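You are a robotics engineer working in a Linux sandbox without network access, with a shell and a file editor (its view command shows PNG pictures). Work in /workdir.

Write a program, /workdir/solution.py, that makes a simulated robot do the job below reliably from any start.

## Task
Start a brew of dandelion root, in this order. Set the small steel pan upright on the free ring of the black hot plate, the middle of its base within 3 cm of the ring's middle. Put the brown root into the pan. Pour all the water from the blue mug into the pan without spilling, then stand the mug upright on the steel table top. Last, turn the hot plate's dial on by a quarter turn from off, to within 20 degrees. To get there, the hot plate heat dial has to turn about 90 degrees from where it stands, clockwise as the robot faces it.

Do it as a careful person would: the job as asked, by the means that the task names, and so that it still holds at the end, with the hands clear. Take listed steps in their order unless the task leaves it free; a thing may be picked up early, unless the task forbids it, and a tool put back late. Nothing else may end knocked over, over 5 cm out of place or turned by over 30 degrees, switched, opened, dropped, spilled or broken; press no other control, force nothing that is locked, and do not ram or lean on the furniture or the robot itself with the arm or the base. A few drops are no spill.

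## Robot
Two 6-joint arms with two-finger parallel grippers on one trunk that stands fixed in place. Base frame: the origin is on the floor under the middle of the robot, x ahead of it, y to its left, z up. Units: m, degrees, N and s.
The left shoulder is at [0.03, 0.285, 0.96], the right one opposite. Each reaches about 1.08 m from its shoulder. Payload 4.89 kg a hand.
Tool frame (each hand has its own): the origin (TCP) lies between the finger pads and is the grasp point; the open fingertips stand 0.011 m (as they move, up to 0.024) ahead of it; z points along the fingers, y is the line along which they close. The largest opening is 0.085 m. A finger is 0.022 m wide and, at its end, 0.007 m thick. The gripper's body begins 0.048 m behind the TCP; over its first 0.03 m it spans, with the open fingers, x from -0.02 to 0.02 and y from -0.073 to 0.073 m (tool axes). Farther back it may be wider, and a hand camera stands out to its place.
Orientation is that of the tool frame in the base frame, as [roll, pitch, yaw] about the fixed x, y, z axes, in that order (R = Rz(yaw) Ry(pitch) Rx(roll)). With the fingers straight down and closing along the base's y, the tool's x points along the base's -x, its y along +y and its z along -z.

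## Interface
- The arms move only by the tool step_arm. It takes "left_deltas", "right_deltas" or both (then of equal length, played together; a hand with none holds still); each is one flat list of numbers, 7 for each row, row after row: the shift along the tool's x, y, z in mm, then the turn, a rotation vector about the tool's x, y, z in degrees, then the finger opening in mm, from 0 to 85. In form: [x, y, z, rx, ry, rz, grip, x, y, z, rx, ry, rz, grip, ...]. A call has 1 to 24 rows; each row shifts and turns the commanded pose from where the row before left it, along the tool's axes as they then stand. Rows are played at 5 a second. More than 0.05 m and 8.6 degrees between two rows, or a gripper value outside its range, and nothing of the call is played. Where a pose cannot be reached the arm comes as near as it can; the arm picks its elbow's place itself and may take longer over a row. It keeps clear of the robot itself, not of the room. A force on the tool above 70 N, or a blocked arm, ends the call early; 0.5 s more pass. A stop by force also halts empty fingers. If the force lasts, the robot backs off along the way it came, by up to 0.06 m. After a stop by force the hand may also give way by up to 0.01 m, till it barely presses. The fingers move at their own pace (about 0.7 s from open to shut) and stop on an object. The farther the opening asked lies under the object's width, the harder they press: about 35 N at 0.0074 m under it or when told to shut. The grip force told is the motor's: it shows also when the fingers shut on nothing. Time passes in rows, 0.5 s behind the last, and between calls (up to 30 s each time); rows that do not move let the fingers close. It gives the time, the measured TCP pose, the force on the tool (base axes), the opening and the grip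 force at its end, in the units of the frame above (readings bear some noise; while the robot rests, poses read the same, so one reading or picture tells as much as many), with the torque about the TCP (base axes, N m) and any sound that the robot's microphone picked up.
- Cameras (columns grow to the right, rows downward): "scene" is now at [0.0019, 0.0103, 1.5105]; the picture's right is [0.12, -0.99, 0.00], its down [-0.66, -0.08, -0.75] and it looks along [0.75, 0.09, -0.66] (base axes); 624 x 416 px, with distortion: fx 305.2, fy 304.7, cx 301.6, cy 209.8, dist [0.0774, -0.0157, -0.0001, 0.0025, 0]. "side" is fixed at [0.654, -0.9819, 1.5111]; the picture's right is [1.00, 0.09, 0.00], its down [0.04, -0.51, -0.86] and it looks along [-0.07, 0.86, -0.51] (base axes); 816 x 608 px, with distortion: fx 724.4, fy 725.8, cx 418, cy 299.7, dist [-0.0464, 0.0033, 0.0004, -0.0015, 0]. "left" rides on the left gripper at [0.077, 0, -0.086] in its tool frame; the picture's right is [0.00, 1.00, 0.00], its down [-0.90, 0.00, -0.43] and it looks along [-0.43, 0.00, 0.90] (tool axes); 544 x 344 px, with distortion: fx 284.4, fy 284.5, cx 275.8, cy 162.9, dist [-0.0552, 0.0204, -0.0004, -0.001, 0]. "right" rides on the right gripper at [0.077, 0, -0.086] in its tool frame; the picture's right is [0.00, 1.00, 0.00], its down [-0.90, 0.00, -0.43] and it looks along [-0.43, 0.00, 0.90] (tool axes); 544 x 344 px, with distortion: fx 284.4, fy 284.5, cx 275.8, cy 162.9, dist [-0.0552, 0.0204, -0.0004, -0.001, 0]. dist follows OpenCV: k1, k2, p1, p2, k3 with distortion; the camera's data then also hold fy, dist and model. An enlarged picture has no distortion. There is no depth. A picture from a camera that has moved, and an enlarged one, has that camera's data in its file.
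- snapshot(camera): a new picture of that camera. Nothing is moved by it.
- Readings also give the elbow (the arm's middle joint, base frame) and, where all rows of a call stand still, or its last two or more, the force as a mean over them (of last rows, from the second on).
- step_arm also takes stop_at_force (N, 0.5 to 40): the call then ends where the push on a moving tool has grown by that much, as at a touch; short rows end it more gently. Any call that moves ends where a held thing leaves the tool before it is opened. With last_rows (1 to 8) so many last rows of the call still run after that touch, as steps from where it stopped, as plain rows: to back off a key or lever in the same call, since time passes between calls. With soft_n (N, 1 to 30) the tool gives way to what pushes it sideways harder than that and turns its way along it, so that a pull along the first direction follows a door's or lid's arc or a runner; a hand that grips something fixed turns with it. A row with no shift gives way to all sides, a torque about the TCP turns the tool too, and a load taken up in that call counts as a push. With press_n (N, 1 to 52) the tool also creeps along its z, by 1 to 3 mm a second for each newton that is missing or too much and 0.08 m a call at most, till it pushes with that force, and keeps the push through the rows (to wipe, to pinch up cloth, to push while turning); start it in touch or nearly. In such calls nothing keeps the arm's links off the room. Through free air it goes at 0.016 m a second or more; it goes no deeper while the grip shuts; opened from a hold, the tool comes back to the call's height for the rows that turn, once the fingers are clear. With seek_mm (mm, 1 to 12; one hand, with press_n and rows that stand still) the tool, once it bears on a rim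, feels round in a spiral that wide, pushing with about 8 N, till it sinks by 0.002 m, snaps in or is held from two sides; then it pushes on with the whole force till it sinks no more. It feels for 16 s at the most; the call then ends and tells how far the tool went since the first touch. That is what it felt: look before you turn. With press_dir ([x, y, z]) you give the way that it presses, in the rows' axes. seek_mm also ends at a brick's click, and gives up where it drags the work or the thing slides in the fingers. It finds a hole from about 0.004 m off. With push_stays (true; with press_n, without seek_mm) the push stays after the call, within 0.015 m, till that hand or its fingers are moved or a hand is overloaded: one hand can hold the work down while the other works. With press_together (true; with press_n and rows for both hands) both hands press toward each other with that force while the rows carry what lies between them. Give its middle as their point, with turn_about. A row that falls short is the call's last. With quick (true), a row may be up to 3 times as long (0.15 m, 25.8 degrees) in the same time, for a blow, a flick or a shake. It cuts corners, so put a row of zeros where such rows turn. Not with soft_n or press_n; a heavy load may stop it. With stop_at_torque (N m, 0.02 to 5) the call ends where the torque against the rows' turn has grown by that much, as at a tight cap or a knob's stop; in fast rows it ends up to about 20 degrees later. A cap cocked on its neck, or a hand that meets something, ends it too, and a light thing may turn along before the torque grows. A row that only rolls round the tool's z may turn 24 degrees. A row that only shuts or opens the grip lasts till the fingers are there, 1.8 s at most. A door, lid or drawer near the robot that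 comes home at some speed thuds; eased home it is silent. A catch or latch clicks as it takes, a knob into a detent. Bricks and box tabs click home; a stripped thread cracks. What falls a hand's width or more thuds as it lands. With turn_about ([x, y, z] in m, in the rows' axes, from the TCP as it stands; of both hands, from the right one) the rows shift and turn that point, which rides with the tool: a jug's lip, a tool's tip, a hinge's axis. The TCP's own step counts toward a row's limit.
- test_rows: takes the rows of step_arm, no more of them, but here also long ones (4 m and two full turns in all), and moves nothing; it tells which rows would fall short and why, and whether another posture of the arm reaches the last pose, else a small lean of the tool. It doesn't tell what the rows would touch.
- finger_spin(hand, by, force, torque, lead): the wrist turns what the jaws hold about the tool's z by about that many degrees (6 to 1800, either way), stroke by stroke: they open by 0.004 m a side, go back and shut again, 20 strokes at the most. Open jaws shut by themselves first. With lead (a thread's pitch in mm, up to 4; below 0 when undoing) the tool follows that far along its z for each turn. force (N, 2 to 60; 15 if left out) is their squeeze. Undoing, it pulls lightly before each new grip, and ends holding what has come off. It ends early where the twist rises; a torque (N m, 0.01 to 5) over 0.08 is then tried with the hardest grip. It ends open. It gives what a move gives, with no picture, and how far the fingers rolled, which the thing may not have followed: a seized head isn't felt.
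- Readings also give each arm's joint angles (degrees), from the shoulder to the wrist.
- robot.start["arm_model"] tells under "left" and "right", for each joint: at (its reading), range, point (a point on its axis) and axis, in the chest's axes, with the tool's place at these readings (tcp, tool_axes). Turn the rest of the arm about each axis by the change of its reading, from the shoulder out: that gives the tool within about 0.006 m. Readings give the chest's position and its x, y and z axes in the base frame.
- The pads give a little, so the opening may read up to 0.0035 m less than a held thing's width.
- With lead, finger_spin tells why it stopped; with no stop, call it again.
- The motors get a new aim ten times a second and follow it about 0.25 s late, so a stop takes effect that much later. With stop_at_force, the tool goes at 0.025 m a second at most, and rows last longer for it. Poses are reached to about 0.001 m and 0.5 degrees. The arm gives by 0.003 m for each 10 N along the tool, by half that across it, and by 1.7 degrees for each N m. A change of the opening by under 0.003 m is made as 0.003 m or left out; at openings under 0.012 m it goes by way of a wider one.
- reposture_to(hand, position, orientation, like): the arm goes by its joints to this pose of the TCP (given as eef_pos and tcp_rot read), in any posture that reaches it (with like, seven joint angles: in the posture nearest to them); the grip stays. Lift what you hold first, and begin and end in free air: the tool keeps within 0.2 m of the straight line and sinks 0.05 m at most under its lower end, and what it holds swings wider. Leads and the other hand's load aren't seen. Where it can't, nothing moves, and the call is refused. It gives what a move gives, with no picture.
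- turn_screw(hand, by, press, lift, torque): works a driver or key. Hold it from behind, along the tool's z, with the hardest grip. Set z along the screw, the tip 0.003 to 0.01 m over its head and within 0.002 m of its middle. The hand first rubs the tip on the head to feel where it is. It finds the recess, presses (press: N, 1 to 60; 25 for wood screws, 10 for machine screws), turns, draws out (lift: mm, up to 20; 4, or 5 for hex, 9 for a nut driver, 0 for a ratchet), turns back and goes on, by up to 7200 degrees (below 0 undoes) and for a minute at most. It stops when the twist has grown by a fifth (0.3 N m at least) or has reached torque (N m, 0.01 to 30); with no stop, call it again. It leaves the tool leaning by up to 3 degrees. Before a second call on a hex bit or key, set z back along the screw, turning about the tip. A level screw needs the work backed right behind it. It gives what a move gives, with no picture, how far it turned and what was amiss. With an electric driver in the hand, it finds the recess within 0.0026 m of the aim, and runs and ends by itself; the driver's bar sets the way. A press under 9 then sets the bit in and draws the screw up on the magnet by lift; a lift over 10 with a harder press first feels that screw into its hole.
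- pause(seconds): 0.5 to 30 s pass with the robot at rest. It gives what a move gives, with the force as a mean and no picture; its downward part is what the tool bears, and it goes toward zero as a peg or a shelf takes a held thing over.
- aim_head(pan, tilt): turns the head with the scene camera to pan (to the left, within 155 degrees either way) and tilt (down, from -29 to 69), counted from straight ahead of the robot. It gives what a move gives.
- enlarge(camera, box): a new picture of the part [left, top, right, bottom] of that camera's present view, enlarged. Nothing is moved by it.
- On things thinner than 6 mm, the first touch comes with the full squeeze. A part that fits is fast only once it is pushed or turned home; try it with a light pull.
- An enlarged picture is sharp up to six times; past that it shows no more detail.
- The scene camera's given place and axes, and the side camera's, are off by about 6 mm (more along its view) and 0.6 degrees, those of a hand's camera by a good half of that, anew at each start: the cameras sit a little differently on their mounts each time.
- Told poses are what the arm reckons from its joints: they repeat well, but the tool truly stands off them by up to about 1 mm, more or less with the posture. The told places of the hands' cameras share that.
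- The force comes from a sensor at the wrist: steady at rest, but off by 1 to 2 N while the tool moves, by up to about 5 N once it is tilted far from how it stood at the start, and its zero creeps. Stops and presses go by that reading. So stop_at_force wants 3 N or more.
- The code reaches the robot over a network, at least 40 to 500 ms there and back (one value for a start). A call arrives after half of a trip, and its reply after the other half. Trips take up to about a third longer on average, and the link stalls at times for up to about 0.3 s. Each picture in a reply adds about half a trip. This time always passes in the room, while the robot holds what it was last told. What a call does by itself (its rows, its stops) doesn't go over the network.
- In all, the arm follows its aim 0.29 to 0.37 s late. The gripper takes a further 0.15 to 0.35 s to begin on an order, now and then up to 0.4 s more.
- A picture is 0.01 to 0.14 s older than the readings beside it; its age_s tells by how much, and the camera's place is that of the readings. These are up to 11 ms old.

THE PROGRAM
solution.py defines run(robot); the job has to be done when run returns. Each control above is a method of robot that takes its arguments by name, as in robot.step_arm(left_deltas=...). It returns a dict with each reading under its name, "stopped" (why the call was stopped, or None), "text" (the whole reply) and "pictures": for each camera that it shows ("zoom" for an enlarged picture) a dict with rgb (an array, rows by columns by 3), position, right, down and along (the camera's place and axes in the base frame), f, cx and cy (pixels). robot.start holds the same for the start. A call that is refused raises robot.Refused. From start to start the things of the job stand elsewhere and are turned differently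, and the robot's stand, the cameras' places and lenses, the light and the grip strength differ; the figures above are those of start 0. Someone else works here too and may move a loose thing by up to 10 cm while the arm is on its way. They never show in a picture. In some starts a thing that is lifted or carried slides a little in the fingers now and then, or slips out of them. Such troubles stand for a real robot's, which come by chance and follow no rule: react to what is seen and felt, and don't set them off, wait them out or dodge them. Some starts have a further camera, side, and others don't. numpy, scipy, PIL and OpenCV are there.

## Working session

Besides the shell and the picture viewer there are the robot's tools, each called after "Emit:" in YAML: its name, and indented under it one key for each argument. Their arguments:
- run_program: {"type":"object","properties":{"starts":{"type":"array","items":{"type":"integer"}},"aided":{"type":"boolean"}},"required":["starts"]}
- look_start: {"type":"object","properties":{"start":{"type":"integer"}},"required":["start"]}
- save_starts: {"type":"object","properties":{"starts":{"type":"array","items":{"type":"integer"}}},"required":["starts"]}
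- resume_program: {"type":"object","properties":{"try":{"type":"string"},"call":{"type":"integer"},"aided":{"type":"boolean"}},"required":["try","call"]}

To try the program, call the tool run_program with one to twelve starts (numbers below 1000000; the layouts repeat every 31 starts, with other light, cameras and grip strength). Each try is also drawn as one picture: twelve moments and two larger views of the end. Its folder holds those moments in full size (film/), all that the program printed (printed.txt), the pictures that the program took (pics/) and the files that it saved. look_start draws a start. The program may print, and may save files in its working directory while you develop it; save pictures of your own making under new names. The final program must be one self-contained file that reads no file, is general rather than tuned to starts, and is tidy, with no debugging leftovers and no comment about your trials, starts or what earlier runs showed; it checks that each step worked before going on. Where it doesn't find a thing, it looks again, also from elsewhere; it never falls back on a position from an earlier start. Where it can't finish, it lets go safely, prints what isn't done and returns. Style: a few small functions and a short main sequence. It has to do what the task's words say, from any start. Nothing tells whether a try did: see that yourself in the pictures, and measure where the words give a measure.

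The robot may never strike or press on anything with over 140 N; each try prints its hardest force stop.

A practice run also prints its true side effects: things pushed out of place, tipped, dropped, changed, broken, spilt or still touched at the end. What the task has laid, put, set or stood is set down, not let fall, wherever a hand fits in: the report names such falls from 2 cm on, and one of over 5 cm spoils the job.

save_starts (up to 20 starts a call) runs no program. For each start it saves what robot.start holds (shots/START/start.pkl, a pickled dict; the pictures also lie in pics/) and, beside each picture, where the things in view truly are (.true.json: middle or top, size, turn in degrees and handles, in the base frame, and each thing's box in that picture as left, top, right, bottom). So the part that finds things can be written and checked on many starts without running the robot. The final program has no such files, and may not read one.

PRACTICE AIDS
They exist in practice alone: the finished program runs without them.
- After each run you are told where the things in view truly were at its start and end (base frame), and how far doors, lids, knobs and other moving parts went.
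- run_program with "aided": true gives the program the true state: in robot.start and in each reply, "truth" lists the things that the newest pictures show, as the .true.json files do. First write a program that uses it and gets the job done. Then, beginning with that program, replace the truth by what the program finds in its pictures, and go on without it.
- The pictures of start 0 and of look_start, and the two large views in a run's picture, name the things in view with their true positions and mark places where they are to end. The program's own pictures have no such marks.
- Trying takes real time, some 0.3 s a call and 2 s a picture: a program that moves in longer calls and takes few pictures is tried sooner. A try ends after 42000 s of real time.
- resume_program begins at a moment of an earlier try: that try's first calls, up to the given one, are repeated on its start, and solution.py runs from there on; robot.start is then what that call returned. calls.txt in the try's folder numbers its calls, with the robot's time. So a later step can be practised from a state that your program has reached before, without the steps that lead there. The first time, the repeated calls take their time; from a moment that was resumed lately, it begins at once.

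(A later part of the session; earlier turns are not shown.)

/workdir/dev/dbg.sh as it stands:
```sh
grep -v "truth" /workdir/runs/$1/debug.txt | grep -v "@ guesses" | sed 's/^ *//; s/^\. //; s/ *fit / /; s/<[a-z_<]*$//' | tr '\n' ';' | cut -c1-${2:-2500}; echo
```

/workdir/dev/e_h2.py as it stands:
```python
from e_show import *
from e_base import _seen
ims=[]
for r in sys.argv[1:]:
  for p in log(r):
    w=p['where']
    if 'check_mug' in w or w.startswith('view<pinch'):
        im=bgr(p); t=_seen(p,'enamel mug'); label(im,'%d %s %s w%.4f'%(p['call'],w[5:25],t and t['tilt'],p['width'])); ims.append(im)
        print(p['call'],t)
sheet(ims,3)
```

Emit:
run_program:
  starts: [49,32,33,34,35,36,37,38,39,41,42,43]
  aided: true

```text
start 49: the program ran to its end; ended at 292 s after 136 calls; force stops 0; side effects: none; picture: runs/026_start49/film.png
truly, at the start (base frame, m): milk pan middle [0.765, 0.19, 0.949], turned 180.0 degrees; hot plate top [0.815, -0.15, 0.965], turned -90.0 degrees; dandelion root middle [0.564, -0.027, 0.908], turned -95.0 degrees; enamel mug middle [0.589, 0.38, 0.94], turned -127.0 degrees; hot plate heat dial middle [0.619, -0.23, 0.937], turned to 210.0 degrees (shut 210.0, open 0.0); mini oven temperature dial middle [0.683, 0.318, 1.092], turned to -0.0 degrees (shut 0.0, open 270.0)
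truly, at the end (base frame, m): milk pan middle [0.77, -0.213, 1.014], turned -121.0 degrees; hot plate top [0.815, -0.15, 0.965], turned -90.0 degrees; dandelion root middle [0.804, -0.145, 1.004], turned -93.0 degrees; pan top [0.811, -0.15, 0.97], turned -121.0 degrees; enamel mug middle [0.627, 0.123, 0.94], turned -146.0 degrees; cooking table top top [0.824, 0.2, 0.9], turned -90.0 degrees; hot plate heat dial middle [0.619, -0.23, 0.937], turned to 120.0 degrees (shut 210.0, open 0.0)
truly, parts that move: hot plate heat dial turns from 210 (shut) to 0 (open) degrees: 210 at the start, 120 to 210 on the way, 120 at the end; mini oven temperature dial turns from 0 (shut) to 270 (open) degrees: -0 at the start, -0 to -0 on the way, -0 at the end; mini oven timer dial turns from 0 (shut) to 270 (open) degrees: -0 at the start, -0 to -0 on the way, -0 at the end; mini oven door turns from 0 (shut) to 88 (open) degrees: -0 at the start, -0 to -0 on the way, -0 at the end; kettle lid turns from 0 (shut) to 82 (open) degrees: -0 at the start, -0 to -0 on the way, -0 at the end
the pan seems to have been moved. I'll try again.
the fingers missed the root. I'll try again.

start 32: the program ran to its end; ended at 402 s after 163 calls; force stops 0; side effects: none; picture: runs/026_start32/film.png
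truly, at the start (base frame, m): milk pan middle [0.882, 0.038, 0.949], turned 180.0 degrees; hot plate top [0.865, -0.2, 0.965], turned -90.0 degrees; dandelion root middle [0.63, -0.03, 0.908], turned 90.0 degrees; enamel mug middle [0.65, 0.165, 0.94], turned 90.0 degrees; cooking table top top [0.874, 0.15, 0.9], turned -90.0 degrees; hot plate heat dial middle [0.669, -0.28, 0.937], turned to 210.0 degrees (shut 210.0, open 0.0); mini oven temperature dial middle [0.733, 0.268, 1.092], turned to -0.0 degrees (shut 0.0, open 270.0)
truly, at the end (base frame, m): milk pan middle [0.826, -0.263, 1.014], turned -117.0 degrees; hot plate top [0.865, -0.2, 0.965], turned -90.0 degrees; dandelion root middle [0.863, -0.208, 1.011], turned 120.0 degrees; pan top [0.864, -0.198, 0.97], turned -117.0 degrees; enamel mug middle [0.711, 0.09, 0.94], turned 39.0 degrees; cooking table top top [0.874, 0.15, 0.9], turned -90.0 degrees; hot plate heat dial middle [0.669, -0.28, 0.937], turned to 119.0 degrees (shut 210.0, open 0.0)
truly, parts that move: hot plate heat dial turns from 210 (shut) to 0 (open) degrees: 210 at the start, 119 to 210 on the way, 119 at the end; mini oven temperature dial turns from 0 (shut) to 270 (open) degrees: -0 at the start, -0 to -0 on the way, -0 at the end; mini oven timer dial turns from 0 (shut) to 270 (open) degrees: -0 at the start, -0 to -0 on the way, -0 at the end; mini oven door turns from 0 (shut) to 88 (open) degrees: -0 at the start, -0 to -0 on the way, -0 at the end; kettle lid turns from 0 (shut) to 82 (open) degrees: -0 at the start, -0 to -0 on the way, -0 at the end; kettle switch turns from 0 (shut) to 14 (open) degrees: 0 at the start, 0 to 0 on the way, 0 at the end
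I can't find the pan. I'll try again.
   STOP 89 play<move<pour_water stopped in row 2 (right hand): the arm was blocked; the commanded pose is now the measured one
the arm was stopped: stopped in row 2 (right hand): the arm was blocked; the commanded pose is now the measured one. I'll try again.
the mug has slid too far in the fingers. I'll try again.

start 33: the program ran to its end; ended at 206 s after 102 calls; force stops 0; side effects: none; picture: runs/026_start33/film.png
truly, at the start (base frame, m): milk pan middle [0.874, 0.142, 0.949], turned 180.0 degrees; hot plate top [0.815, -0.2, 0.965], turned -90.0 degrees; dandelion root middle [0.584, 0.038, 0.908], turned -106.0 degrees; enamel mug middle [0.623, 0.361, 0.94], turned -74.0 degrees; cooking table top top [0.824, 0.15, 0.9], turned -90.0 degrees; hot plate heat dial middle [0.619, -0.28, 0.937], turned to 210.0 degrees (shut 210.0, open 0.0); mini oven temperature dial middle [0.683, 0.268, 1.092], turned to -0.0 degrees (shut 0.0, open 270.0)
truly, at the end (base frame, m): milk pan middle [0.812, -0.13, 1.014], turned 93.0 degrees; hot plate top [0.815, -0.2, 0.965], turned -90.0 degrees; dandelion root middle [0.822, -0.207, 1.01], turned -119.0 degrees; pan top [0.812, -0.205, 0.97], turned 93.0 degrees; enamel mug middle [0.638, 0.071, 0.94], turned -157.0 degrees; cooking table top top [0.824, 0.15, 0.9], turned -90.0 degrees; hot plate heat dial middle [0.618, -0.28, 0.937], turned to 120.2 degrees (shut 210.0, open 0.0)
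truly, parts that move: hot plate heat dial turns from 210 (shut) to 0 (open) degrees: 210 at the start, 120.2 to 210 on the way, 120.2 at the end; mini oven temperature dial turns from 0 (shut) to 270 (open) degrees: -0 at the start, -0 to -0 on the way, -0 at the end; mini oven timer dial turns from 0 (shut) to 270 (open) degrees: -0 at the start, -0 to -0 on the way, -0 at the end; mini oven door turns from 0 (shut) to 88 (open) degrees: -0 at the start, -0 to -0 on the way, -0 at the end; kettle switch turns from 0 (shut) to 14 (open) degrees: 0 at the start, 0 to 0 on the way, 0 at the end

start 34: the program ran to its end; ended at 213 s after 102 calls; force stops 0; side effects: spilled 20 ml or g; something was spilt; picture: runs/026_start34/film.png
truly, at the start (base frame, m): milk pan middle [0.844, 0.097, 0.949], turned 180.0 degrees; hot plate top [0.815, -0.15, 0.965], turned -90.0 degrees; dandelion root middle [0.569, 0.071, 0.908], turned -122.0 degrees; enamel mug middle [0.598, 0.336, 0.94], turned 87.0 degrees; cooking table top top [0.824, 0.2, 0.9], turned -90.0 degrees; hot plate heat dial middle [0.619, -0.23, 0.937], turned to 210.0 degrees (shut 210.0, open 0.0); mini oven temperature dial middle [0.683, 0.318, 1.092], turned to -0.0 degrees (shut 0.0, open 270.0); hot plate middle [0.795, -0.15, 0.932], turned -90.0 degrees; mini oven timer dial middle [0.683, 0.318, 0.994], turned to -0.0 degrees (shut 0.0, open 270.0)
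truly, at the end (base frame, m): milk pan middle [0.813, -0.078, 1.014], turned 91.0 degrees; hot plate top [0.815, -0.15, 0.965], turned -90.0 degrees; dandelion root middle [0.822, -0.155, 1.01], turned -121.0 degrees; pan top [0.81, -0.153, 0.97], turned 91.0 degrees; enamel mug middle [0.654, 0.124, 0.94], turned -22.0 degrees; cooking table top top [0.824, 0.2, 0.9], turned -90.0 degrees; hot plate heat dial middle [0.618, -0.23, 0.937], turned to 119.4 degrees (shut 210.0, open 0.0)
truly, parts that move: hot plate heat dial turns from 210 (shut) to 0 (open) degrees: 210 at the start, 119.4 to 210 on the way, 119.4 at the end; mini oven temperature dial turns from 0 (shut) to 270 (open) degrees: -0 at the start, -0 to -0 on the way, -0 at the end; mini oven timer dial turns from 0 (shut) to 270 (open) degrees: -0 at the start, -0 to -0 on the way, -0 at the end; mini oven door turns from 0 (shut) to 88 (open) degrees: -0 at the start, -0 to -0 on the way, -0 at the end; kettle switch turns from 0 (shut) to 14 (open) degrees: 0 at the start, 0 to 0 on the way, 0 at the end
the pan seems to have been moved. I'll try again.

start 35: the program ran to its end; ended at 307 s after 140 calls; force stops 0; side effects: none; picture: runs/026_start35/film.png
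truly, at the start (base frame, m): milk pan middle [0.784, 0.103, 0.949], turned 180.0 degrees; hot plate top [0.815, -0.15, 0.965], turned -90.0 degrees; dandelion root middle [0.553, 0.088, 0.908], turned 76.0 degrees; enamel mug middle [0.595, 0.277, 0.94], turned -177.0 degrees; cooking table top top [0.824, 0.2, 0.9], turned -90.0 degrees; hot plate heat dial middle [0.619, -0.23, 0.937], turned to 210.0 degrees (shut 210.0, open 0.0); mini oven temperature dial middle [0.683, 0.318, 1.092], turned to -0.0 degrees (shut 0.0, open 270.0); mini oven timer dial middle [0.683, 0.318, 0.994], turned to -0.0 degrees (shut 0.0, open 270.0)
truly, at the end (base frame, m): milk pan middle [0.771, -0.214, 1.014], turned -120.0 degrees; hot plate top [0.815, -0.15, 0.965], turned -90.0 degrees; dandelion root middle [0.83, -0.148, 1.011], turned 116.0 degrees; pan top [0.812, -0.151, 0.97], turned -120.0 degrees; enamel mug middle [0.639, 0.146, 0.94], turned 141.0 degrees; cooking table top top [0.824, 0.2, 0.9], turned -90.0 degrees; hot plate heat dial middle [0.619, -0.23, 0.937], turned to 120.3 degrees (shut 210.0, open 0.0)
truly, parts that move: hot plate heat dial turns from 210 (shut) to 0 (open) degrees: 210 at the start, 120.3 to 210 on the way, 120.3 at the end; mini oven temperature dial turns from 0 (shut) to 270 (open) degrees: -0 at the start, -0 to -0 on the way, -0 at the end; mini oven timer dial turns from 0 (shut) to 270 (open) degrees: -0 at the start, -0 to -0 on the way, -0 at the end; mini oven door turns from 0 (shut) to 88 (open) degrees: -0 at the start, -0 to -0 on the way, -0 at the end; kettle lid turns from 0 (shut) to 82 (open) degrees: -0 at the start, -0 to -0 on the way, -0 at the end; kettle switch turns from 0 (shut) to 14 (open) degrees: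 0 at the start, 0 to 0 on the way, 0 at the end
the mug has slid too far in the fingers. I'll try again.
the mug has slid too far in the fingers. I'll try again.

start 36: the program ran to its end; ended at 263 s after 112 calls; force stops 0; side effects: none; picture: runs/026_start36/film.png
truly, at the start (base frame, m): milk pan middle [0.89, 0.038, 0.949], turned 180.0 degrees; hot plate top [0.865, -0.25, 0.965], turned -90.0 degrees; dandelion root middle [0.637, -0.164, 0.908], turned -105.0 degrees; enamel mug middle [0.65, 0.115, 0.94], turned 90.0 degrees; cooking table top top [0.874, 0.1, 0.9], turned -90.0 degrees; hot plate heat dial middle [0.669, -0.33, 0.937], turned to 210.0 degrees (shut 210.0, open 0.0); mini oven temperature dial middle [0.733, 0.219, 1.092], turned to -0.0 degrees (shut 0.0, open 270.0); mini oven timer dial middle [0.733, 0.219, 0.994], turned to -0.0 degrees (shut 0.0, open 270.0)
truly, at the end (base frame, m): milk pan middle [0.822, -0.31, 1.014], turned -123.0 degrees; hot plate top [0.865, -0.25, 0.965], turned -90.0 degrees; dandelion root middle [0.865, -0.258, 1.002], turned -24.0 degrees; pan top [0.867, -0.249, 0.97], turned -123.0 degrees; enamel mug middle [0.707, 0.043, 0.94], turned 34.0 degrees; cooking table top top [0.874, 0.1, 0.9], turned -90.0 degrees; hot plate heat dial middle [0.669, -0.33, 0.937], turned to 120.1 degrees (shut 210.0, open 0.0)
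truly, parts that move: hot plate heat dial turns from 210 (shut) to 0 (open) degrees: 210 at the start, 120.1 to 210 on the way, 120.1 at the end; mini oven temperature dial turns from 0 (shut) to 270 (open) degrees: -0 at the start, -0 to -0 on the way, -0 at the end; mini oven timer dial turns from 0 (shut) to 270 (open) degrees: -0 at the start, -0 to -0 on the way, -0 at the end; mini oven door turns from 0 (shut) to 88 (open) degrees: -0 at the start, -0 to -0 on the way, -0 at the end; kettle switch turns from 0 (shut) to 14 (open) degrees: 0 at the start, 0 to 0 on the way, 0 at the end
the mug has slid too far in the fingers. I'll try again.

start 37: the program ran to its end; ended at 184 s after 94 calls; force stops 0; side effects: none; picture: runs/026_start37/film.png
truly, at the start (base frame, m): milk pan middle [0.678, 0.127, 0.949], turned 180.0 degrees; hot plate top [0.815, -0.2, 0.965], turned -90.0 degrees; dandelion root middle [0.56, -0.077, 0.908], turned -82.0 degrees; pan top [0.753, 0.124, 0.905], turned 180.0 degrees; enamel mug middle [0.626, 0.327, 0.94], turned 105.0 degrees; cooking table top top [0.824, 0.15, 0.9], turned -90.0 degrees; hot plate heat dial middle [0.619, -0.28, 0.937], turned to 210.0 degrees (shut 210.0, open 0.0); mini oven temperature dial middle [0.683, 0.268, 1.092], turned to -0.0 degrees (shut 0.0, open 270.0)
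truly, at the end (base frame, m): milk pan middle [0.773, -0.262, 1.014], turned -121.0 degrees; hot plate top [0.815, -0.2, 0.965], turned -90.0 degrees; dandelion root middle [0.8, -0.198, 1.005], turned -71.0 degrees; pan top [0.814, -0.2, 0.97], turned -121.0 degrees; enamel mug middle [0.642, 0.097, 0.94], turned 143.0 degrees; cooking table top top [0.824, 0.15, 0.9], turned -90.0 degrees; hot plate heat dial middle [0.619, -0.28, 0.937], turned to 119.4 degrees (shut 210.0, open 0.0)
truly, parts that move: hot plate heat dial turns from 210 (shut) to 0 (open) degrees: 210 at the start, 119.4 to 210 on the way, 119.4 at the end; mini oven temperature dial turns from 0 (shut) to 270 (open) degrees: -0 at the start, -0 to -0 on the way, -0 at the end; mini oven timer dial turns from 0 (shut) to 270 (open) degrees: -0 at the start, -0 to -0 on the way, -0 at the end; mini oven door turns from 0 (shut) to 88 (open) degrees: -0 at the start, -0 to -0 on the way, -0 at the end; kettle lid turns from 0 (shut) to 82 (open) degrees: -0 at the start, -0 to -0 on the way, -0 at the end; kettle switch turns from 0 (shut) to 14 (open) degrees: 0 at the start, 0 to 0 on the way, 0 at the end

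start 38: the program ran to its end; ended at 379 s after 166 calls; force stops 0; side effects: none; picture: runs/026_start38/film.png
truly, at the start (base frame, m): milk pan middle [0.834, -0.02, 0.949], turned 180.0 degrees; hot plate top [0.815, -0.25, 0.965], turned -90.0 degrees; dandelion root middle [0.609, -0.027, 0.908], turned -162.0 degrees; enamel mug middle [0.619, 0.261, 0.94], turned 65.0 degrees; cooking table top top [0.824, 0.1, 0.9], turned -90.0 degrees; hot plate heat dial middle [0.619, -0.33, 0.937], turned to 210.0 degrees (shut 210.0, open 0.0); mini oven temperature dial middle [0.683, 0.219, 1.092], turned to -0.0 degrees (shut 0.0, open 270.0); mini oven timer dial middle [0.683, 0.219, 0.994], turned to -0.0 degrees (shut 0.0, open 270.0); hot plate middle [0.795, -0.25, 0.932], turned -90.0 degrees; mini oven door middle [0.697, 0.439, 1.043], turned to -0.0 degrees (shut 0.0, open 88.0)
truly, at the end (base frame, m): milk pan middle [0.776, -0.317, 1.014], turned -117.0 degrees; hot plate top [0.815, -0.25, 0.965], turned -90.0 degrees; dandelion root middle [0.827, -0.258, 1.011], turned -150.0 degrees; pan top [0.814, -0.252, 0.97], turned -117.0 degrees; enamel mug middle [0.637, 0.046, 0.94], turned 160.0 degrees; cooking table top top [0.824, 0.1, 0.9], turned -90.0 degrees; hot plate heat dial middle [0.619, -0.33, 0.937], turned to 120.7 degrees (shut 210.0, open 0.0)
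truly, parts that move: hot plate heat dial turns from 210 (shut) to 0 (open) degrees: 210 at the start, 120.7 to 210 on the way, 120.7 at the end; mini oven temperature dial turns from 0 (shut) to 270 (open) degrees: -0 at the start, -0 to -0 on the way, -0 at the end; mini oven timer dial turns from 0 (shut) to 270 (open) degrees: -0 at the start, -0 to -0 on the way, -0 at the end; mini oven door turns from 0 (shut) to 88 (open) degrees: -0 at the start, -0 to -0 on the way, -0 at the end; kettle lid turns from 0 (shut) to 82 (open) degrees: -0 at the start, -0 to -0 on the way, -0 at the end; kettle switch turns from 0 (shut) to 14 (open) degrees: 0 at the start, 0 to 0 on the way, 0 at the end
the mug has slid too far in the fingers. I'll try again.
the mug has slid too far in the fingers. I'll try again.
the mug has slid too far in the fingers. I'll try again.
the mug has slid too far in the fingers. I'll try again.

start 39: the program ran to its end; ended at 204 s after 95 calls; force stops 0; side effects: none; picture: runs/026_start39/film.png
truly, at the start (base frame, m): milk pan middle [0.831, 0.14, 0.949], turned 180.0 degrees; hot plate top [0.815, -0.15, 0.965], turned -90.0 degrees; dandelion root middle [0.566, -0.052, 0.908], turned -95.0 degrees; enamel mug middle [0.58, 0.37, 0.94], turned -170.0 degrees; cooking table top top [0.824, 0.2, 0.9], turned -90.0 degrees; hot plate heat dial middle [0.619, -0.23, 0.937], turned to 210.0 degrees (shut 210.0, open 0.0); mini oven temperature dial middle [0.683, 0.318, 1.092], turned to -0.0 degrees (shut 0.0, open 270.0); mini oven timer dial middle [0.683, 0.318, 0.994], turned to -0.0 degrees (shut 0.0, open 270.0)
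truly, at the end (base frame, m): milk pan middle [0.815, -0.089, 1.014], turned 90.0 degrees; hot plate top [0.815, -0.151, 0.965], turned -89.0 degrees; dandelion root middle [0.819, -0.161, 1.009], turned -90.0 degrees; pan top [0.812, -0.164, 0.97], turned 90.0 degrees; enamel mug middle [0.63, 0.13, 0.94], turned 176.0 degrees; cooking table top top [0.824, 0.2, 0.9], turned -90.0 degrees; hot plate heat dial middle [0.619, -0.233, 0.937], turned to 118.8 degrees (shut 210.0, open 0.0)
truly, parts that move: hot plate heat dial turns from 210 (shut) to 0 (open) degrees: 210 at the start, 118.8 to 210 on the way, 118.8 at the end; mini oven temperature dial turns from 0 (shut) to 270 (open) degrees: -0 at the start, -0 to -0 on the way, -0 at the end; mini oven timer dial turns from 0 (shut) to 270 (open) degrees: -0 at the start, -0 to -0 on the way, -0 at the end; mini oven door turns from 0 (shut) to 88 (open) degrees: -0 at the start, -0 to -0 on the way, -0 at the end; kettle lid turns from 0 (shut) to 82 (open) degrees: -0 at the start, -0 to -0 on the way, -0 at the end; kettle switch turns from 0 (shut) to 14 (open) degrees: 0 at the start, 0 to 0 on the way, 0 at the end

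start 41: the program ran to its end; ended at 188 s after 96 calls; force stops 0; side effects: none; picture: runs/026_start41/film.png
truly, at the start (base frame, m): milk pan middle [0.887, 0.096, 0.949], turned 180.0 degrees; hot plate top [0.865, -0.25, 0.965], turned -90.0 degrees; dandelion root middle [0.654, -0.039, 0.908], turned -135.0 degrees; enamel mug middle [0.657, 0.141, 0.94], turned -71.0 degrees; cooking table top top [0.874, 0.1, 0.9], turned -90.0 degrees; hot plate heat dial middle [0.669, -0.33, 0.937], turned to 210.0 degrees (shut 210.0, open 0.0); mini oven temperature dial middle [0.733, 0.219, 1.092], turned to -0.0 degrees (shut 0.0, open 270.0); mini oven timer dial middle [0.733, 0.219, 0.994], turned to -0.0 degrees (shut 0.0, open 270.0); mini oven door middle [0.747, 0.439, 1.043], turned to -0.0 degrees (shut 0.0, open 88.0)
truly, at the end (base frame, m): milk pan middle [0.877, -0.177, 1.014], turned 84.0 degrees; hot plate top [0.865, -0.249, 0.965], turned -90.0 degrees; dandelion root middle [0.881, -0.255, 1.01], turned -129.0 degrees; pan top [0.865, -0.252, 0.97], turned 84.0 degrees; enamel mug middle [0.689, 0.02, 0.94], turned -154.0 degrees; cooking table top top [0.874, 0.1, 0.9], turned -90.0 degrees; hot plate heat dial middle [0.668, -0.328, 0.937], turned to 119.9 degrees (shut 210.0, open 0.0)
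truly, parts that move: hot plate heat dial turns from 210 (shut) to 0 (open) degrees: 210 at the start, 119.9 to 210 on the way, 119.9 at the end; mini oven temperature dial turns from 0 (shut) to 270 (open) degrees: -0 at the start, -0 to -0 on the way, -0 at the end; mini oven timer dial turns from 0 (shut) to 270 (open) degrees: -0 at the start, -0 to -0 on the way, -0 at the end; mini oven door turns from 0 (shut) to 88 (open) degrees: -0 at the start, -0 to -0 on the way, -0 at the end

start 42: the program ran to its end; ended at 215 s after 96 calls; force stops 0; side effects: none; picture: runs/026_start42/film.png
truly, at the start (base frame, m): milk pan middle [0.808, 0.102, 0.949], turned 180.0 degrees; hot plate top [0.815, -0.2, 0.965], turned -90.0 degrees; dandelion root middle [0.571, -0.038, 0.908], turned 91.0 degrees; enamel mug middle [0.577, 0.181, 0.94], turned 179.0 degrees; cooking table top top [0.824, 0.15, 0.9], turned -90.0 degrees; hot plate heat dial middle [0.619, -0.28, 0.937], turned to 210.0 degrees (shut 210.0, open 0.0); mini oven temperature dial middle [0.683, 0.268, 1.092], turned to -0.0 degrees (shut 0.0, open 270.0)
truly, at the end (base frame, m): milk pan middle [0.776, -0.255, 1.014], turned -126.0 degrees; hot plate top [0.815, -0.2, 0.965], turned -90.0 degrees; dandelion root middle [0.808, -0.199, 1.007], turned 82.0 degrees; pan top [0.822, -0.196, 0.97], turned -126.0 degrees; enamel mug middle [0.639, 0.092, 0.94], turned 152.0 degrees; cooking table top top [0.824, 0.15, 0.9], turned -90.0 degrees; hot plate heat dial middle [0.618, -0.279, 0.937], turned to 119.9 degrees (shut 210.0, open 0.0)
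truly, parts that move: hot plate heat dial turns from 210 (shut) to 0 (open) degrees: 210 at the start, 119.9 to 210 on the way, 119.9 at the end; mini oven temperature dial turns from 0 (shut) to 270 (open) degrees: -0 at the start, -0 to -0 on the way, -0 at the end; mini oven timer dial turns from 0 (shut) to 270 (open) degrees: -0 at the start, -0 to -0 on the way, -0 at the end; mini oven door turns from 0 (shut) to 88 (open) degrees: -0 at the start, -0 to -0 on the way, -0 at the end; kettle switch turns from 0 (shut) to 14 (open) degrees: 0 at the start, 0 to 0 on the way, 0 at the end

start 43: the program ran to its end; ended at 295 s after 135 calls; force stops 0; side effects: none; picture: runs/026_start43/film.png
truly, at the start (base frame, m): milk pan middle [0.806, 0.16, 0.949], turned 180.0 degrees; hot plate top [0.815, -0.15, 0.965], turned -90.0 degrees; dandelion root middle [0.586, -0.144, 0.908], turned 85.0 degrees; enamel mug middle [0.583, 0.103, 0.94], turned 0.0 degrees; cooking table top top [0.824, 0.2, 0.9], turned -90.0 degrees; hot plate heat dial middle [0.619, -0.23, 0.937], turned to 210.0 degrees (shut 210.0, open 0.0); mini oven temperature dial middle [0.683, 0.318, 1.092], turned to -0.0 degrees (shut 0.0, open 270.0); hot plate middle [0.795, -0.15, 0.932], turned -90.0 degrees
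truly, at the end (base frame, m): milk pan middle [0.823, -0.074, 1.014], turned 86.0 degrees; hot plate top [0.814, -0.149, 0.965], turned -90.0 degrees; dandelion root middle [0.821, -0.15, 1.004], turned 118.0 degrees; pan top [0.815, -0.148, 0.97], turned 86.0 degrees; enamel mug middle [0.664, 0.124, 0.94], turned -19.0 degrees; cooking table top top [0.824, 0.2, 0.9], turned -90.0 degrees; hot plate heat dial middle [0.618, -0.228, 0.937], turned to 120.5 degrees (shut 210.0, open 0.0)
truly, parts that move: hot plate heat dial turns from 210 (shut) to 0 (open) degrees: 210 at the start, 120.5 to 210 on the way, 120.5 at the end; mini oven temperature dial turns from 0 (shut) to 270 (open) degrees: -0 at the start, -0 to -0 on the way, -0 at the end; mini oven timer dial turns from 0 (shut) to 270 (open) degrees: -0 at the start, -0 to -0 on the way, -0 at the end; mini oven door turns from 0 (shut) to 88 (open) degrees: -0 at the start, -0 to -0 on the way, -0 at the end; kettle switch turns from 0 (shut) to 14 (open) degrees: 0 at the start, 0 to 0 on the way, 0 at the end
the fingers missed the root. I'll try again.
the fingers missed the root. I'll try again.
```

```bash
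cd /workdir; for s in 32 34 43 49; do echo "== $s"; sh dev/dbg.sh 026_start$s 3300; done
```

```text
== 32
 1.24 @ find_plate; 1.31 @ find_plate;pan 1.03 1.17 -0.0025 @ locate;= pan 0.095 0.239 0.900 -178 err -4 -5 2; 0.87 @ confirm;stood at [ 0.0007  0.0005 -0.0012] 0.008 @ stand;pan 1.27 0.42 0.0392 @ locate;= pan 0.000 -0.005 0.965 -118 err 3 4 -1;pan 1.25 0.3 0.0409 @ locate;pan 0.95 0.27 0.0399 @ locate;pan 0.84 0.36 0.0396 @ locate;pan 0.7 0.44 0.06 @ locate;pan 0.68 0.18 0.0375 @ locate;pan 0.62 0.42 0.0438 @ locate;pan 0.62 0.26 0.0347 @ locate;pan 0.58 0.16 -0.049 @ locate;pan 1.24 0.0353 0.06 @ locate;pan 0.85 0.16 0.06 @ locate;pan 0.66 0.0095 0.0325 @ locate;pan 0.6 0.6 0.0197 @ locate;pan 0.54 0.12 0.0416 @ locate;pan 0.53 0.32 0.0323 @ locate;pan 0.49 0.45 0.0359 @ locate;pan 0.49 0.25 -0.06 @ locate;I can't find the pan. I'll try again.;pan 1.27 0.26 0.0445 @ locate;pan 1.05 0.33 0.0447 @ locate;= pan 0.006 -0.003 0.965 -118 err -1 8 -1; 0.59 @ root_is_in_pan; 0.0 @ find_root_in_pan; 1.32 @ locate;= root -0.236 0.168 0.907 92 err -1 0 2; 1.06 @ confirm;root grip 0.0099 18.0 @ take_root; 0.69 @ confirm;laid [ 0.0003 -0.0008  0.0038] 0.0099 16.8 @ add_root; 1.08 @ root_is_in_pan; 1.02 @ find_root_in_pan;pan 1.23 0.3 0.0072 @ locate;pan 0.69 0.43 0.0065 @ locate;pan 0.66 0.25 0.0083 @ locate;pan 0.6 0.37 0.0317 @ locate;pan 0.56 0.28 0.0303 @ locate;pan 0.56 0.09 0.022 @ locate;pan 0.55 0.52 0.0207 @ locate;pan 0.51 0.43 0.0316 @ locate;pan 1.15 0.34 0.0231 @ locate;= pan 0.002 0.001 0.965 -118 err -2 5 -1;mug 1.45 1.34 0.37 @ locate;= mug -0.215 0.350 0.900 90 err 2 -1 0; 1.25 @ confirm; 0.64 @ find_held_mug;mug tilt 9.29 slid 0.007 12 0.0099 @ check_mug;pour ease 0.41 0.48 -0.06 @ pour_water; 0.63 @ find_held_mug;mug tilt 106.41 slid 0.016 11 0.0099 @ check_mug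;STOP 89 play<move<pour_water stopped in row 2 (right hand): the arm was blocked; the commanded pose is now the measured one;the arm was stopped: stopped in row 2 (right hand): the arm was blocked; the commanded pose is now the measured one. I'll try again.;pan 1.22 0.26 0.0211 @ locate;pan 0.69 0.34 0.0288 @ locate;pan 0.61 0.43 0.0247 @ locate;pan 0.58 0.22 0.0254 @ locate;pan 0.56 0.45 0.0216 @ locate;pan 0.53 0.31 0.0433 @ locate;pan 0.52 0.15 -0.08 @ locate;pan 0.52 0.43 0.0206 @ locate;pan 1.21 0.52 0.09 @ locate;= pan -0.002 0.002 0.965 -116 err -0 0 1;mug 1.32 1.01 0.37 @ locate;= mug -0.210 0.361 0.900 74 err 2 1 -2; 1.1 @ confirm; 1.3 @ find_held_mug;mug tilt 1.54 slid 0.005 14 0.0099 @ check_mug;pour ease 0.42 0.48 -9.0 @ pour_water;the mug has slid too far in the fingers. I'll try again.;pan 1.27 0.33 0.06 @ locate;= pan -0.001 -0.002 0.965 -116 err 2 3 1;mug 1.33 0.7 0.42 @ locate;= mug -0.203 0.366 0.900 60 err 1 -4 -0; 1.01 @ confirm; 1.37 @ find_held_mug;mug tilt 2.13 slid 0.001 6 0.0104 @ check_mug;pour ease 0.42 0.48 0.58 @ pour_water; 1.5 @ find_held_mug;mug tilt 114.58 slid 0.002 1 0.0104 @ check_mug; 1.45 @ find_held_mug;mug tilt 0.65 slid 0.002 1 0.0104 @ check_mug;stood at [-0.     -0.      0.0016] 0.0099 @ stand;mug 1.37 1.1 0.42 @ locate;= mug -0.165 0.279 0.900 38 err 2 -1 -1; 1.1 @ find_dial;dial [ 0.      0.0003 -0.0001] -3.49 @ read_dial;centred [ 0.0007 -0.0014 -0.0005] 0.67 0.0333 @ twist_dial;centred [-0.0002 -0.0007 -0.0004] 0.35 0.0333 @ twist_dial;centred [ 0.0002 -0.0005 -0.0002] 0.17 0.0333 @ twist_dial;158 play<move<twist_dial<turn_dial [

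== 34
 1.24 @ find_plate; 1.33 @ find_plate;pan 1.07 1.17 0.09 @ locate;= pan 0.107 0.247 0.900 -180 err -0 -3 0; 0.22 @ confirm;the pan seems to have been moved. I'll try again.;pan 1.09 0.54 0.06 @ locate;= pan 0.092 0.305 0.900 -180 err 1 -2 2; 0.82 @ confirm;stood at [ 0.001   0.001  -0.0005] 0.0084 @ stand;pan 1.31 0.51 0.008 @ locate;= pan -0.000 -0.001 0.965 90 err 2 0 -1;pan 1.23 0.49 0.0091 @ locate;= pan -0.000 -0.001 0.965 90 err 3 0 -1; 0.6 @ root_is_in_pan; 0.0 @ find_root_in_pan; 1.06 @ locate;= root -0.242 0.219 0.907 -120 err 0 1 1; 1.03 @ confirm;root grip 0.0095 8.5 @ take_root; 0.71 @ confirm;laid [-0.0001 -0.0001 -0.0024] 0.0095 7.6 @ add_root; 1.05 @ root_is_in_pan; 0.84 @ find_root_in_pan;pan 1.24 0.38 0.0301 @ locate;= pan -0.002 -0.001 0.965 92 err 2 2 1;mug 1.33 0.24 0.31 @ locate;mug 0.74 0.06 0.06 @ locate;mug 0.73 0.09 0.05 @ locate;mug 0.61 0.0465 0.06 @ locate;mug 0.6 0.041 0.0403 @ locate;mug 0.54 0.17 0.06 @ locate;mug 0.52 0.16 0.0163 @ locate;mug 0.5 0.17 0.07 @ locate;mug 1.38 0.88 0.4 @ locate;= mug -0.217 0.469 0.900 86 err 1 1 -1; 1.12 @ confirm; 1.31 @ find_held_mug;mug tilt 10.77 slid 0.011 21 0.0081 @ check_mug;pour ease 0.55 0.78 0.0052 @ pour_water; 1.42 @ find_held_mug;mug tilt 114.21 slid 0.003 3 0.0084 @ check_mug; 1.26 @ find_held_mug;mug tilt 6.63 slid 0.001 6 0.0081 @ check_mug;stood at [ 0.0001  0.0003 -0.0021] 0.0081 @ stand;mug 1.37 0.95 0.43 @ locate;= mug -0.174 0.279 0.900 -22 err -0 -0 -0; 1.16 @ find_dial;dial [-0.      0.0006  0.0029] -0.12 @ read_dial;centred [ 0.0004 -0.0004  0.0004] 0.64 0.0333 @ twist_dial;centred [-0.0004 -0.0004 -0.0006] 0.35 0.0333 @ twist_dial;centred [-0.0001 -0.0004 -0.    ] 0.1 0.0333 @ twist_dial;97 play<move<twist_dial<turn_dial ['heard: click']; 1.2 @ find_dial;dial [-0.      0.0008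  0.0025] 90.48 @ read_dial;The brew is started.;calls 102 clock 213.1;

== 43
 1.16 @ find_plate; 1.31 @ find_plate;pan 1.01 1.08 -0.0105 @ locate;= pan 0.067 0.302 0.900 -180 err -5 2 0; 0.84 @ confirm;stood at [-0.0001 -0.0011 -0.0007] 0.0083 @ stand;pan 1.22 0.85 0.0108 @ locate;= pan 0.003 -0.007 0.965 86 err -1 -3 -1;pan 1.22 0.73 0.011 @ locate;= pan 0.004 -0.007 0.965 86 err -1 -4 -1; 0.6 @ root_is_in_pan; 0.0 @ find_root_in_pan; 1.24 @ locate;= root -0.228 -0.000 0.907 86 err -1 -3 1; 1.17 @ confirm;root grip 0.0071 0.1 @ take_root;the fingers missed the root. I'll try again.;pan 1.16 0.12 0.0441 @ locate;pan 0.78 0.12 0.0444 @ locate;pan 0.71 0.14 0.044 @ locate;pan 0.7 0.19 0.09 @ locate;pan 0.65 0.11 0.11 @ locate;pan 0.65 0.14 0.06 @ locate;pan 0.6 0.12 0.0466 @ locate;pan 0.54 0.11 0.05 @ locate;pan 1.19 0.38 0.0375 @ locate;= pan -0.004 -0.005 0.965 88 err 1 4 1; 1.02 @ root_is_in_pan; 0.0 @ find_root_in_pan; 1.27 @ locate;= root -0.238 0.002 0.907 86 err 1 7 0; 1.17 @ confirm;root grip 0.008 0.5 @ take_root;the fingers missed the root. I'll try again.;pan 1.16 0.12 0.0455 @ locate;pan 0.7 0.2 0.0451 @ locate;pan 0.66 0.0404 0.0452 @ locate;pan 0.62 0.12 0.11 @ locate;pan 0.62 0.0336 0.0416 @ locate;pan 0.62 0.12 0.06 @ locate;pan 0.61 0.18 0.11 @ locate;pan 0.59 0.16 0.11 @ locate;pan 1.2 0.41 0.0364 @ locate;= pan -0.005 -0.005 0.965 86 err 1 5 -1; 0.98 @ root_is_in_pan; 0.0 @ find_root_in_pan; 1.26 @ locate;= root -0.242 0.004 0.907 84 err 2 7 0; 1.19 @ confirm;root grip 0.01 7.9 @ take_root; 0.62 @ confirm;laid [ 0.0003 -0.0002 -0.0042] 0.01 7.4 @ add_root; 1.07 @ root_is_in_pan; 1.1 @ find_root_in_pan;pan 1.2 0.13 0.05 @ locate;pan 0.82 0.2 0.0466 @ locate;pan 0.76 0.0245 0.0441 @ locate;pan 0.65 0.1 0.12 @ locate;pan 0.63 0.11 0.11 @ locate;pan 0.61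 0.28 0.1 @ locate;pan 0.58 0.17 0.043 @ locate;pan 0.52 0.15 -0.06 @ locate;pan 1.13 0.3 0.0318 @ locate;= pan -0.006 -0.003 0.965 88 err 0 4 1;mug 1.4 0.09 0.17 @ locate;mug 0.68 0.0481 0.3 @ locate;mug 0.67 0.31 0.42 @ locate;mug 0.62 0.06 0.35 @ locate;mug 0.46 0.18 0.0472 @ locate;mug 0.43 0.25 0.0481 @ locate;mug 0.4 0.67 0.4 @ locate;mug 0.37 0.13 0.07 @ locate;mug 1.41 0.94 0.37 @ locate;= mug -0.254 0.242 0.900 2 err -2 -6 2; 1.09 @ confirm; 1.43 @ find_held_mug;mug tilt 2.64 slid 0.007 6 0.0104 @ check_mug;pour ease 0.63 0.93 0.94 @ pour_water; 1.45 @ find_held_mug;mug tilt 115.15 slid 0.003 2 0.0104 @ check_mug; 1.46 @ find_held_mug;mug tilt 6.65 slid 0.002 8 0.0104 @ check_mug;stood at [ 0.0003 -0.0003  0.002 ] 0.0104 @ stand;mug 1.33 0.84 0.42 @ locate;= mug -0.166 0.271 0.900 -20 err 5 -1 -1; 1.07 @ find_dial;dial [ 0.     -0.0004  0.0007] -1.25 @ read_dial;centred [-0.0004 -0.0024 -0.001 ] 0.51 0.0332 @ twist_dial;centred [-0.0002 -0.0027 -0.0009] 0.26 0.0328 @ twist_dial;centred [ 0.     -0.0019 -0.0007] 0.12 0.0328 @ twist_dial;130 play<move<twist_dial<turn_dial ['heard: click']; 1.01 @ find_dial;dial [ 0.      0.0003 -0.0008] 90.01 @ read_dial;The brew is started.;calls 135 clock 294.4;

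== 49
 1.27 @ find_plate; 1.37 @ find_plate;pan 0.91 0.82 0.0336 @ locate;= pan 0.029 0.340 0.900 -180 err 1 -2 0; 0.13 @ confirm;the pan seems to have been moved. I'll try again.;pan 0.92 0.24 0.0388 @ locate;pan 0.65 0.54 0.06 @ locate;pan 0.64 0.23 0.0422 @ locate;pan 0.57 0.16 -0.09 @ locate;pan 0.56 0.4 -0.0486 @ locate;pan 0.55 0.12 -0.07 @ locate;pan 0.54 0.14 0.0005 @ locate;pan 0.51 0.11 -0.0417 @ locate;pan 0.86 0.0442 0.0125 @ locate;pan 0.59 0.43 -0.0126 @ locate;pan 0.52 0.07 0.0183 @ locate;pan 0.49 0.29 0.0437 @ locate;pan 0.47 0.0442 0.0149 @ locate;pan 0.45 0.5 0.035 @ locate;pan 0.41 0.0006 0.0129 @ locate;pan 0.39 0.31 0.05 @ locate;pan 0.94 1.16 0.0124 @ locate;= pan -0.055 0.314 0.900 -178 err -1 -5 1; 0.58 @ confirm;stood at [ 0.0003  0.0006 -0.0005] 0.0061 @ stand;pan 1.27 0.31 0.0316 @ locate;= pan 0.001 -0.001 0.965 -120 err 1 0 1;pan 1.25 0.24 0.0338 @ locate;pan 0.63 0.53 0.05 @ locate;pan 0.62 0.65 0.0478 @ locate;pan 0.6 0.0399 0.05 @ locate;pan 0.59 0.25 0.06 @ locate;pan 0.59 0.6 -0.049 @ locate;pan 0.58 0.1 0.06 @ locate;pan 0.57 0.43 -0.0052 @ locate;pan 1.24 0.27 0.0192 @ locate;pan 0.8 0.2 0.0191 @ locate;pan 0.74 0.4 0.0235 @ locate;pan 0.73 0.11 0.0218 @ locate;pan 0.69 0.3 0.0197 @ locate;pan 0.66 0.57 0.0242 @ locate;pan 0.62 0.44 0.0205 @ locate;pan 0.6 0.38 0.0223 @ locate;pan 1.28 0.42 0.029 @ locate;= pan 0.004 0.000 0.965 -122 err -2 3 -1; 0.78 @ root_is_in_pan; 0.0 @ find_root_in_pan; 1.31 @ locate;= root -0.243 0.122 0.907 -95 err 1 4 0; 1.01 @ confirm;root grip 0.0087 5.4 @ take_root;the fingers missed the root. I'll try again.;pan 1.27 0.31 0.0263 @ locate;= pan 0.003 0.000 0.965 -122 err -1 2 -1; 0.68 @ root_is_in_pan; 0.0 @ find_root_in_pan; 1.34 @ locate;= root -0.242 0.122 0.907 -97 err 1 4 -0; 1.01 @ confirm;root grip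 0.008 20.3 @ take_root; 0.78 @ confirm;laid [ 0.0006  0.0006 -0.0007] 0.0061 0.0 @ add_root; 0.59 @ root_is_in_pan; 1.08 @ find_root_in_pan;pan 1.25 0.33 0.0299 @ locate;= pan 0.003 -0.000 0.965 -122 err -1 2 -1;mug 1.39 0.16 0.41 @ locate;mug 0.46 0.27 0.0457 @ locate;mug 0.44 0.27 0.0016 @ locate;mug 0.44 0.26 0.05 @ locate;mug 0.44 0.14 0.0366 @ locate;mug 0.44 0.18 0.0014 @ locate;mug 0.43 0.18 0.0219 @ locate;mug 0.4 0.28 0.0005 @ locate;mug 1.46 1.23 0.36 @ locate;= mug -0.214 0.545 0.900 -126 err -1 -3 1; 1.06 @ confirm; 1.22 @ find_held_mug;mug tilt 1.21 slid 0.002 11 0.0101 @ check_mug;pour ease 0.37 0.48 0.85 @ pour_water; 1.31 @ find_held_mug;mug tilt 114.93 slid 0.003 5 0.0097 @ check_mug; 1.16 @ find_held_mug;mug tilt 8.01 slid 0.005 12 0.0097 @ check_mug;stood at [ 0.0003 -0.0002  0.0023] 0.0097 @ stand;mug 1.37 0.81 0.4 @ locate;= mug -0.171 0.281 0.900 -146 err 1 0 -0; 1.19 @ find_dial;dial [-0.      0.0006  0.003 ] -0.75 @ read_dial;centred [-0.0003 -0.     -0.0006] 0.07 0.0333 @ twist_dial;centred [-0.0002 -0.0004  0.0001] 0.36 0.0333 @ twist_dial;centred [-0.0002 -0.0005 -0.0007] 0.23 0.0333 @ twist_dial;131 play<move<twist_dial<turn_dial ['heard: click']; 1.21 @ find_dial;dial [0.     0.0005 0.0028] 90.75 @ read_dial;The brew is started.;calls 136 clock 292.2;
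```

```bash
cd /workdir; for r in runs/026_*; do echo "$r: $(grep -h -E 'pour ease|mug tilt' $r/debug.txt | sed 's/ @.*//; s/^ *\. //; s/mug tilt/T/; s/pour ease/E/' | tr '\n' ';')"; done; grep -h "root grip" runs/026_*/debug.txt | awk '{printf "%s/%s ",$4,$5}'
```

```text
runs/026_start32: T 9.29 slid 0.007 12 0.0099;E 0.41 0.48 -0.06;T 106.41 slid 0.016 11 0.0099;T 1.54 slid 0.005 14 0.0099;E 0.42 0.48 -9.0;T 2.13 slid 0.001 6 0.0104;E 0.42 0.48 0.58;T 114.58 slid 0.002 1 0.0104;T 0.65 slid 0.002 1 0.0104;
runs/026_start33: T 2.92 slid 0.002 4 0.0105;E 0.48 0.85 1.0;T 111.12 slid 0.003 13 0.0105;T 1.73 slid 0.002 9 0.0099;
runs/026_start34: T 10.77 slid 0.011 21 0.0081;E 0.55 0.78 0.0052;T 114.21 slid 0.003 3 0.0084;T 6.63 slid 0.001 6 0.0081;
runs/026_start35: T 4.09 slid 0.006 11 0.0101;E 0.54 0.69 -0.62;T 1.0 slid 0.006 12 0.0109;E 0.53 0.69 -0.42;T 3.64 slid 0.004 4 0.0097;E 0.55 0.95 0.76;T 110.83 slid 0.002 8 0.0101;T 7.29 slid 0.006 8 0.0094;
runs/026_start36: T 0.49 slid 0.006 13 0.0099;E 0.49 0.73 -9.0;T 2.22 slid 0.006 2 0.0109;E 0.43 0.51 0.12;T 114.35 slid 0.003 2 0.0109;T 0.86 slid 0.001 2 0.0102;
runs/026_start37: T 2.71 slid 0.002 5 0.0109;E 0.51 0.77 0.4;T 114.32 slid 0.002 1 0.0109;T 6.35 slid 0.004 7 0.0101;
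runs/026_start38: T 4.31 slid 0.005 15 0.0103;E 0.56 0.8 -0.76;T 3.55 slid 0.005 14 0.0113;E 0.56 0.75 -0.48;T 3.39 slid 0.005 15 0.0108;E 0.55 0.75 -0.59;T 2.53 slid 0.005 13 0.0108;E 0.55 0.75 -0.39;T 0.69 slid 0.005 12 0.0113;E 0.5 0.91 0.72;T 114.5 slid 0.003 2 0.0113;T 0.71 slid 0.002 1 0.0113;
runs/026_start39: T 1.45 slid 0.006 4 0.0108;E 0.47 0.95 1.0;T 114.64 slid 0.004 4 0.0108;T 0.46 slid 0.003 4 0.0108;
runs/026_start41: T 2.49 slid 0.007 5 0.0105;E 0.49 0.77 0.82;T 115.91 slid 0.002 2 0.01;T 6.1 slid 0.004 9 0.01;
runs/026_start42: T 3.2 slid 0.003 4 0.0108;E 0.55 0.7 0.3;T 113.68 slid 0.002 4 0.0108;T 3.98 slid 0.003 6 0.0101;
runs/026_start43: T 2.64 slid 0.007 6 0.0104;E 0.63 0.93 0.94;T 115.15 slid 0.003 2 0.0104;T 6.65 slid 0.002 8 0.0104;
runs/026_start49: T 1.21 slid 0.002 11 0.0101;E 0.37 0.48 0.85;T 114.93 slid 0.003 5 0.0097;T 8.01 slid 0.005 12 0.0097;
0.0099/18.0 0.0099/11.7 0.0095/8.5 0.0094/18.1 0.0128/23.2 0.0095/6.4 0.0101/8.0 0.0097/6.5 0.0095/13.9 0.0091/17.4 0.0071/0.1 0.008/0.5 0.01/7.9 0.0087/5.4 0.008/20.3 
```

```bash
cd /workdir; grep -E "truth enamel|STOP|heard" runs/026_start34/debug.txt | sed 's/truth enamel mug//' | cut -c1-110; echo; grep -E "truth enamel|STOP|heard" runs/026_start32/debug.txt | sed 's/truth enamel mug//'| cut -c1-110| head -16; cd dev; python e_h2.py 026_start34 026_start32 >/dev/null
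```

```text
       (0.592, 0.338, 0.941, 89, 1) at play<squeeze<pinch<pour_water
       (0.592, 0.34, 0.968, 89, 2) at play<move<pinch<pour_water
       (0.657, 0.069, 1.108, 47, 11) at play<move<go<carry<pour_water
       (0.816, -0.102, 1.11, -19, 13) at play<move<go<carry<pour_water
       (0.798, -0.089, 1.099, -37, 14) at play<move<tip<pour_water
       (0.8, -0.082, 1.102, -28, 53) at play<move<tip<pour_water
       (0.798, -0.097, 1.088, -8, 93) at play<move<tip<pour_water
       (0.795, -0.113, 1.096, 3, 113) at play<move<tip<pour_water
       (0.8, -0.101, 1.103, -34, 5) at play<move<pour_water
       (0.64, 0.106, 1.041, -21, 5) at play<move<go<carry<stand<stand_mug
       (0.657, 0.122, 0.989, -21, 6) at play<move<go<carry<stand<stand_mug
       (0.654, 0.124, 0.968, -21, 1) at play<move<stand<stand_mug
       (0.654, 0.124, 0.94, -21, 1) at play<feel<stand<stand_mug
    97 play<move<twist_dial<turn_dial ['heard: click']

       (0.655, 0.169, 0.941, 86, 2) at play<squeeze<pinch<pour_water
       (0.655, 0.171, 0.968, 86, 4) at play<move<pinch<pour_water
       (0.834, -0.074, 1.116, 66, 8) at play<move<go<carry<pour_water
       (0.936, -0.216, 1.115, 54, 7) at play<move<go<carry<pour_water
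       (0.932, -0.232, 1.1, 58, 26) at play<move<tip<pour_water
       (0.933, -0.233, 1.096, 43, 66) at play<move<tip<pour_water
       (0.922, -0.217, 1.091, 21, 106) at play<move<tip<pour_water
       (0.917, -0.211, 1.1, 17, 115) at play<move<tip<pour_water
       (0.917, -0.21, 1.102, 16, 116) at play<move<pour_water
   STOP 89 play<move<pour_water stopped in row 2 (right hand): the arm was blocked; the commanded pose is now 
       (0.931, -0.23, 1.09, 37, 79) at play<let_go
       (0.934, -0.235, 1.102, 54, 39) at play<let_go
       (0.926, -0.221, 1.095, 61, 2) at play<let_go
       (0.754, 0.035, 1.115, 75, 8) at play<let_go
       (0.654, 0.175, 0.972, 87, 10) at play<let_go
       (0.656, 0.174, 0.948, 88, 10) at play<feel<let_go
```

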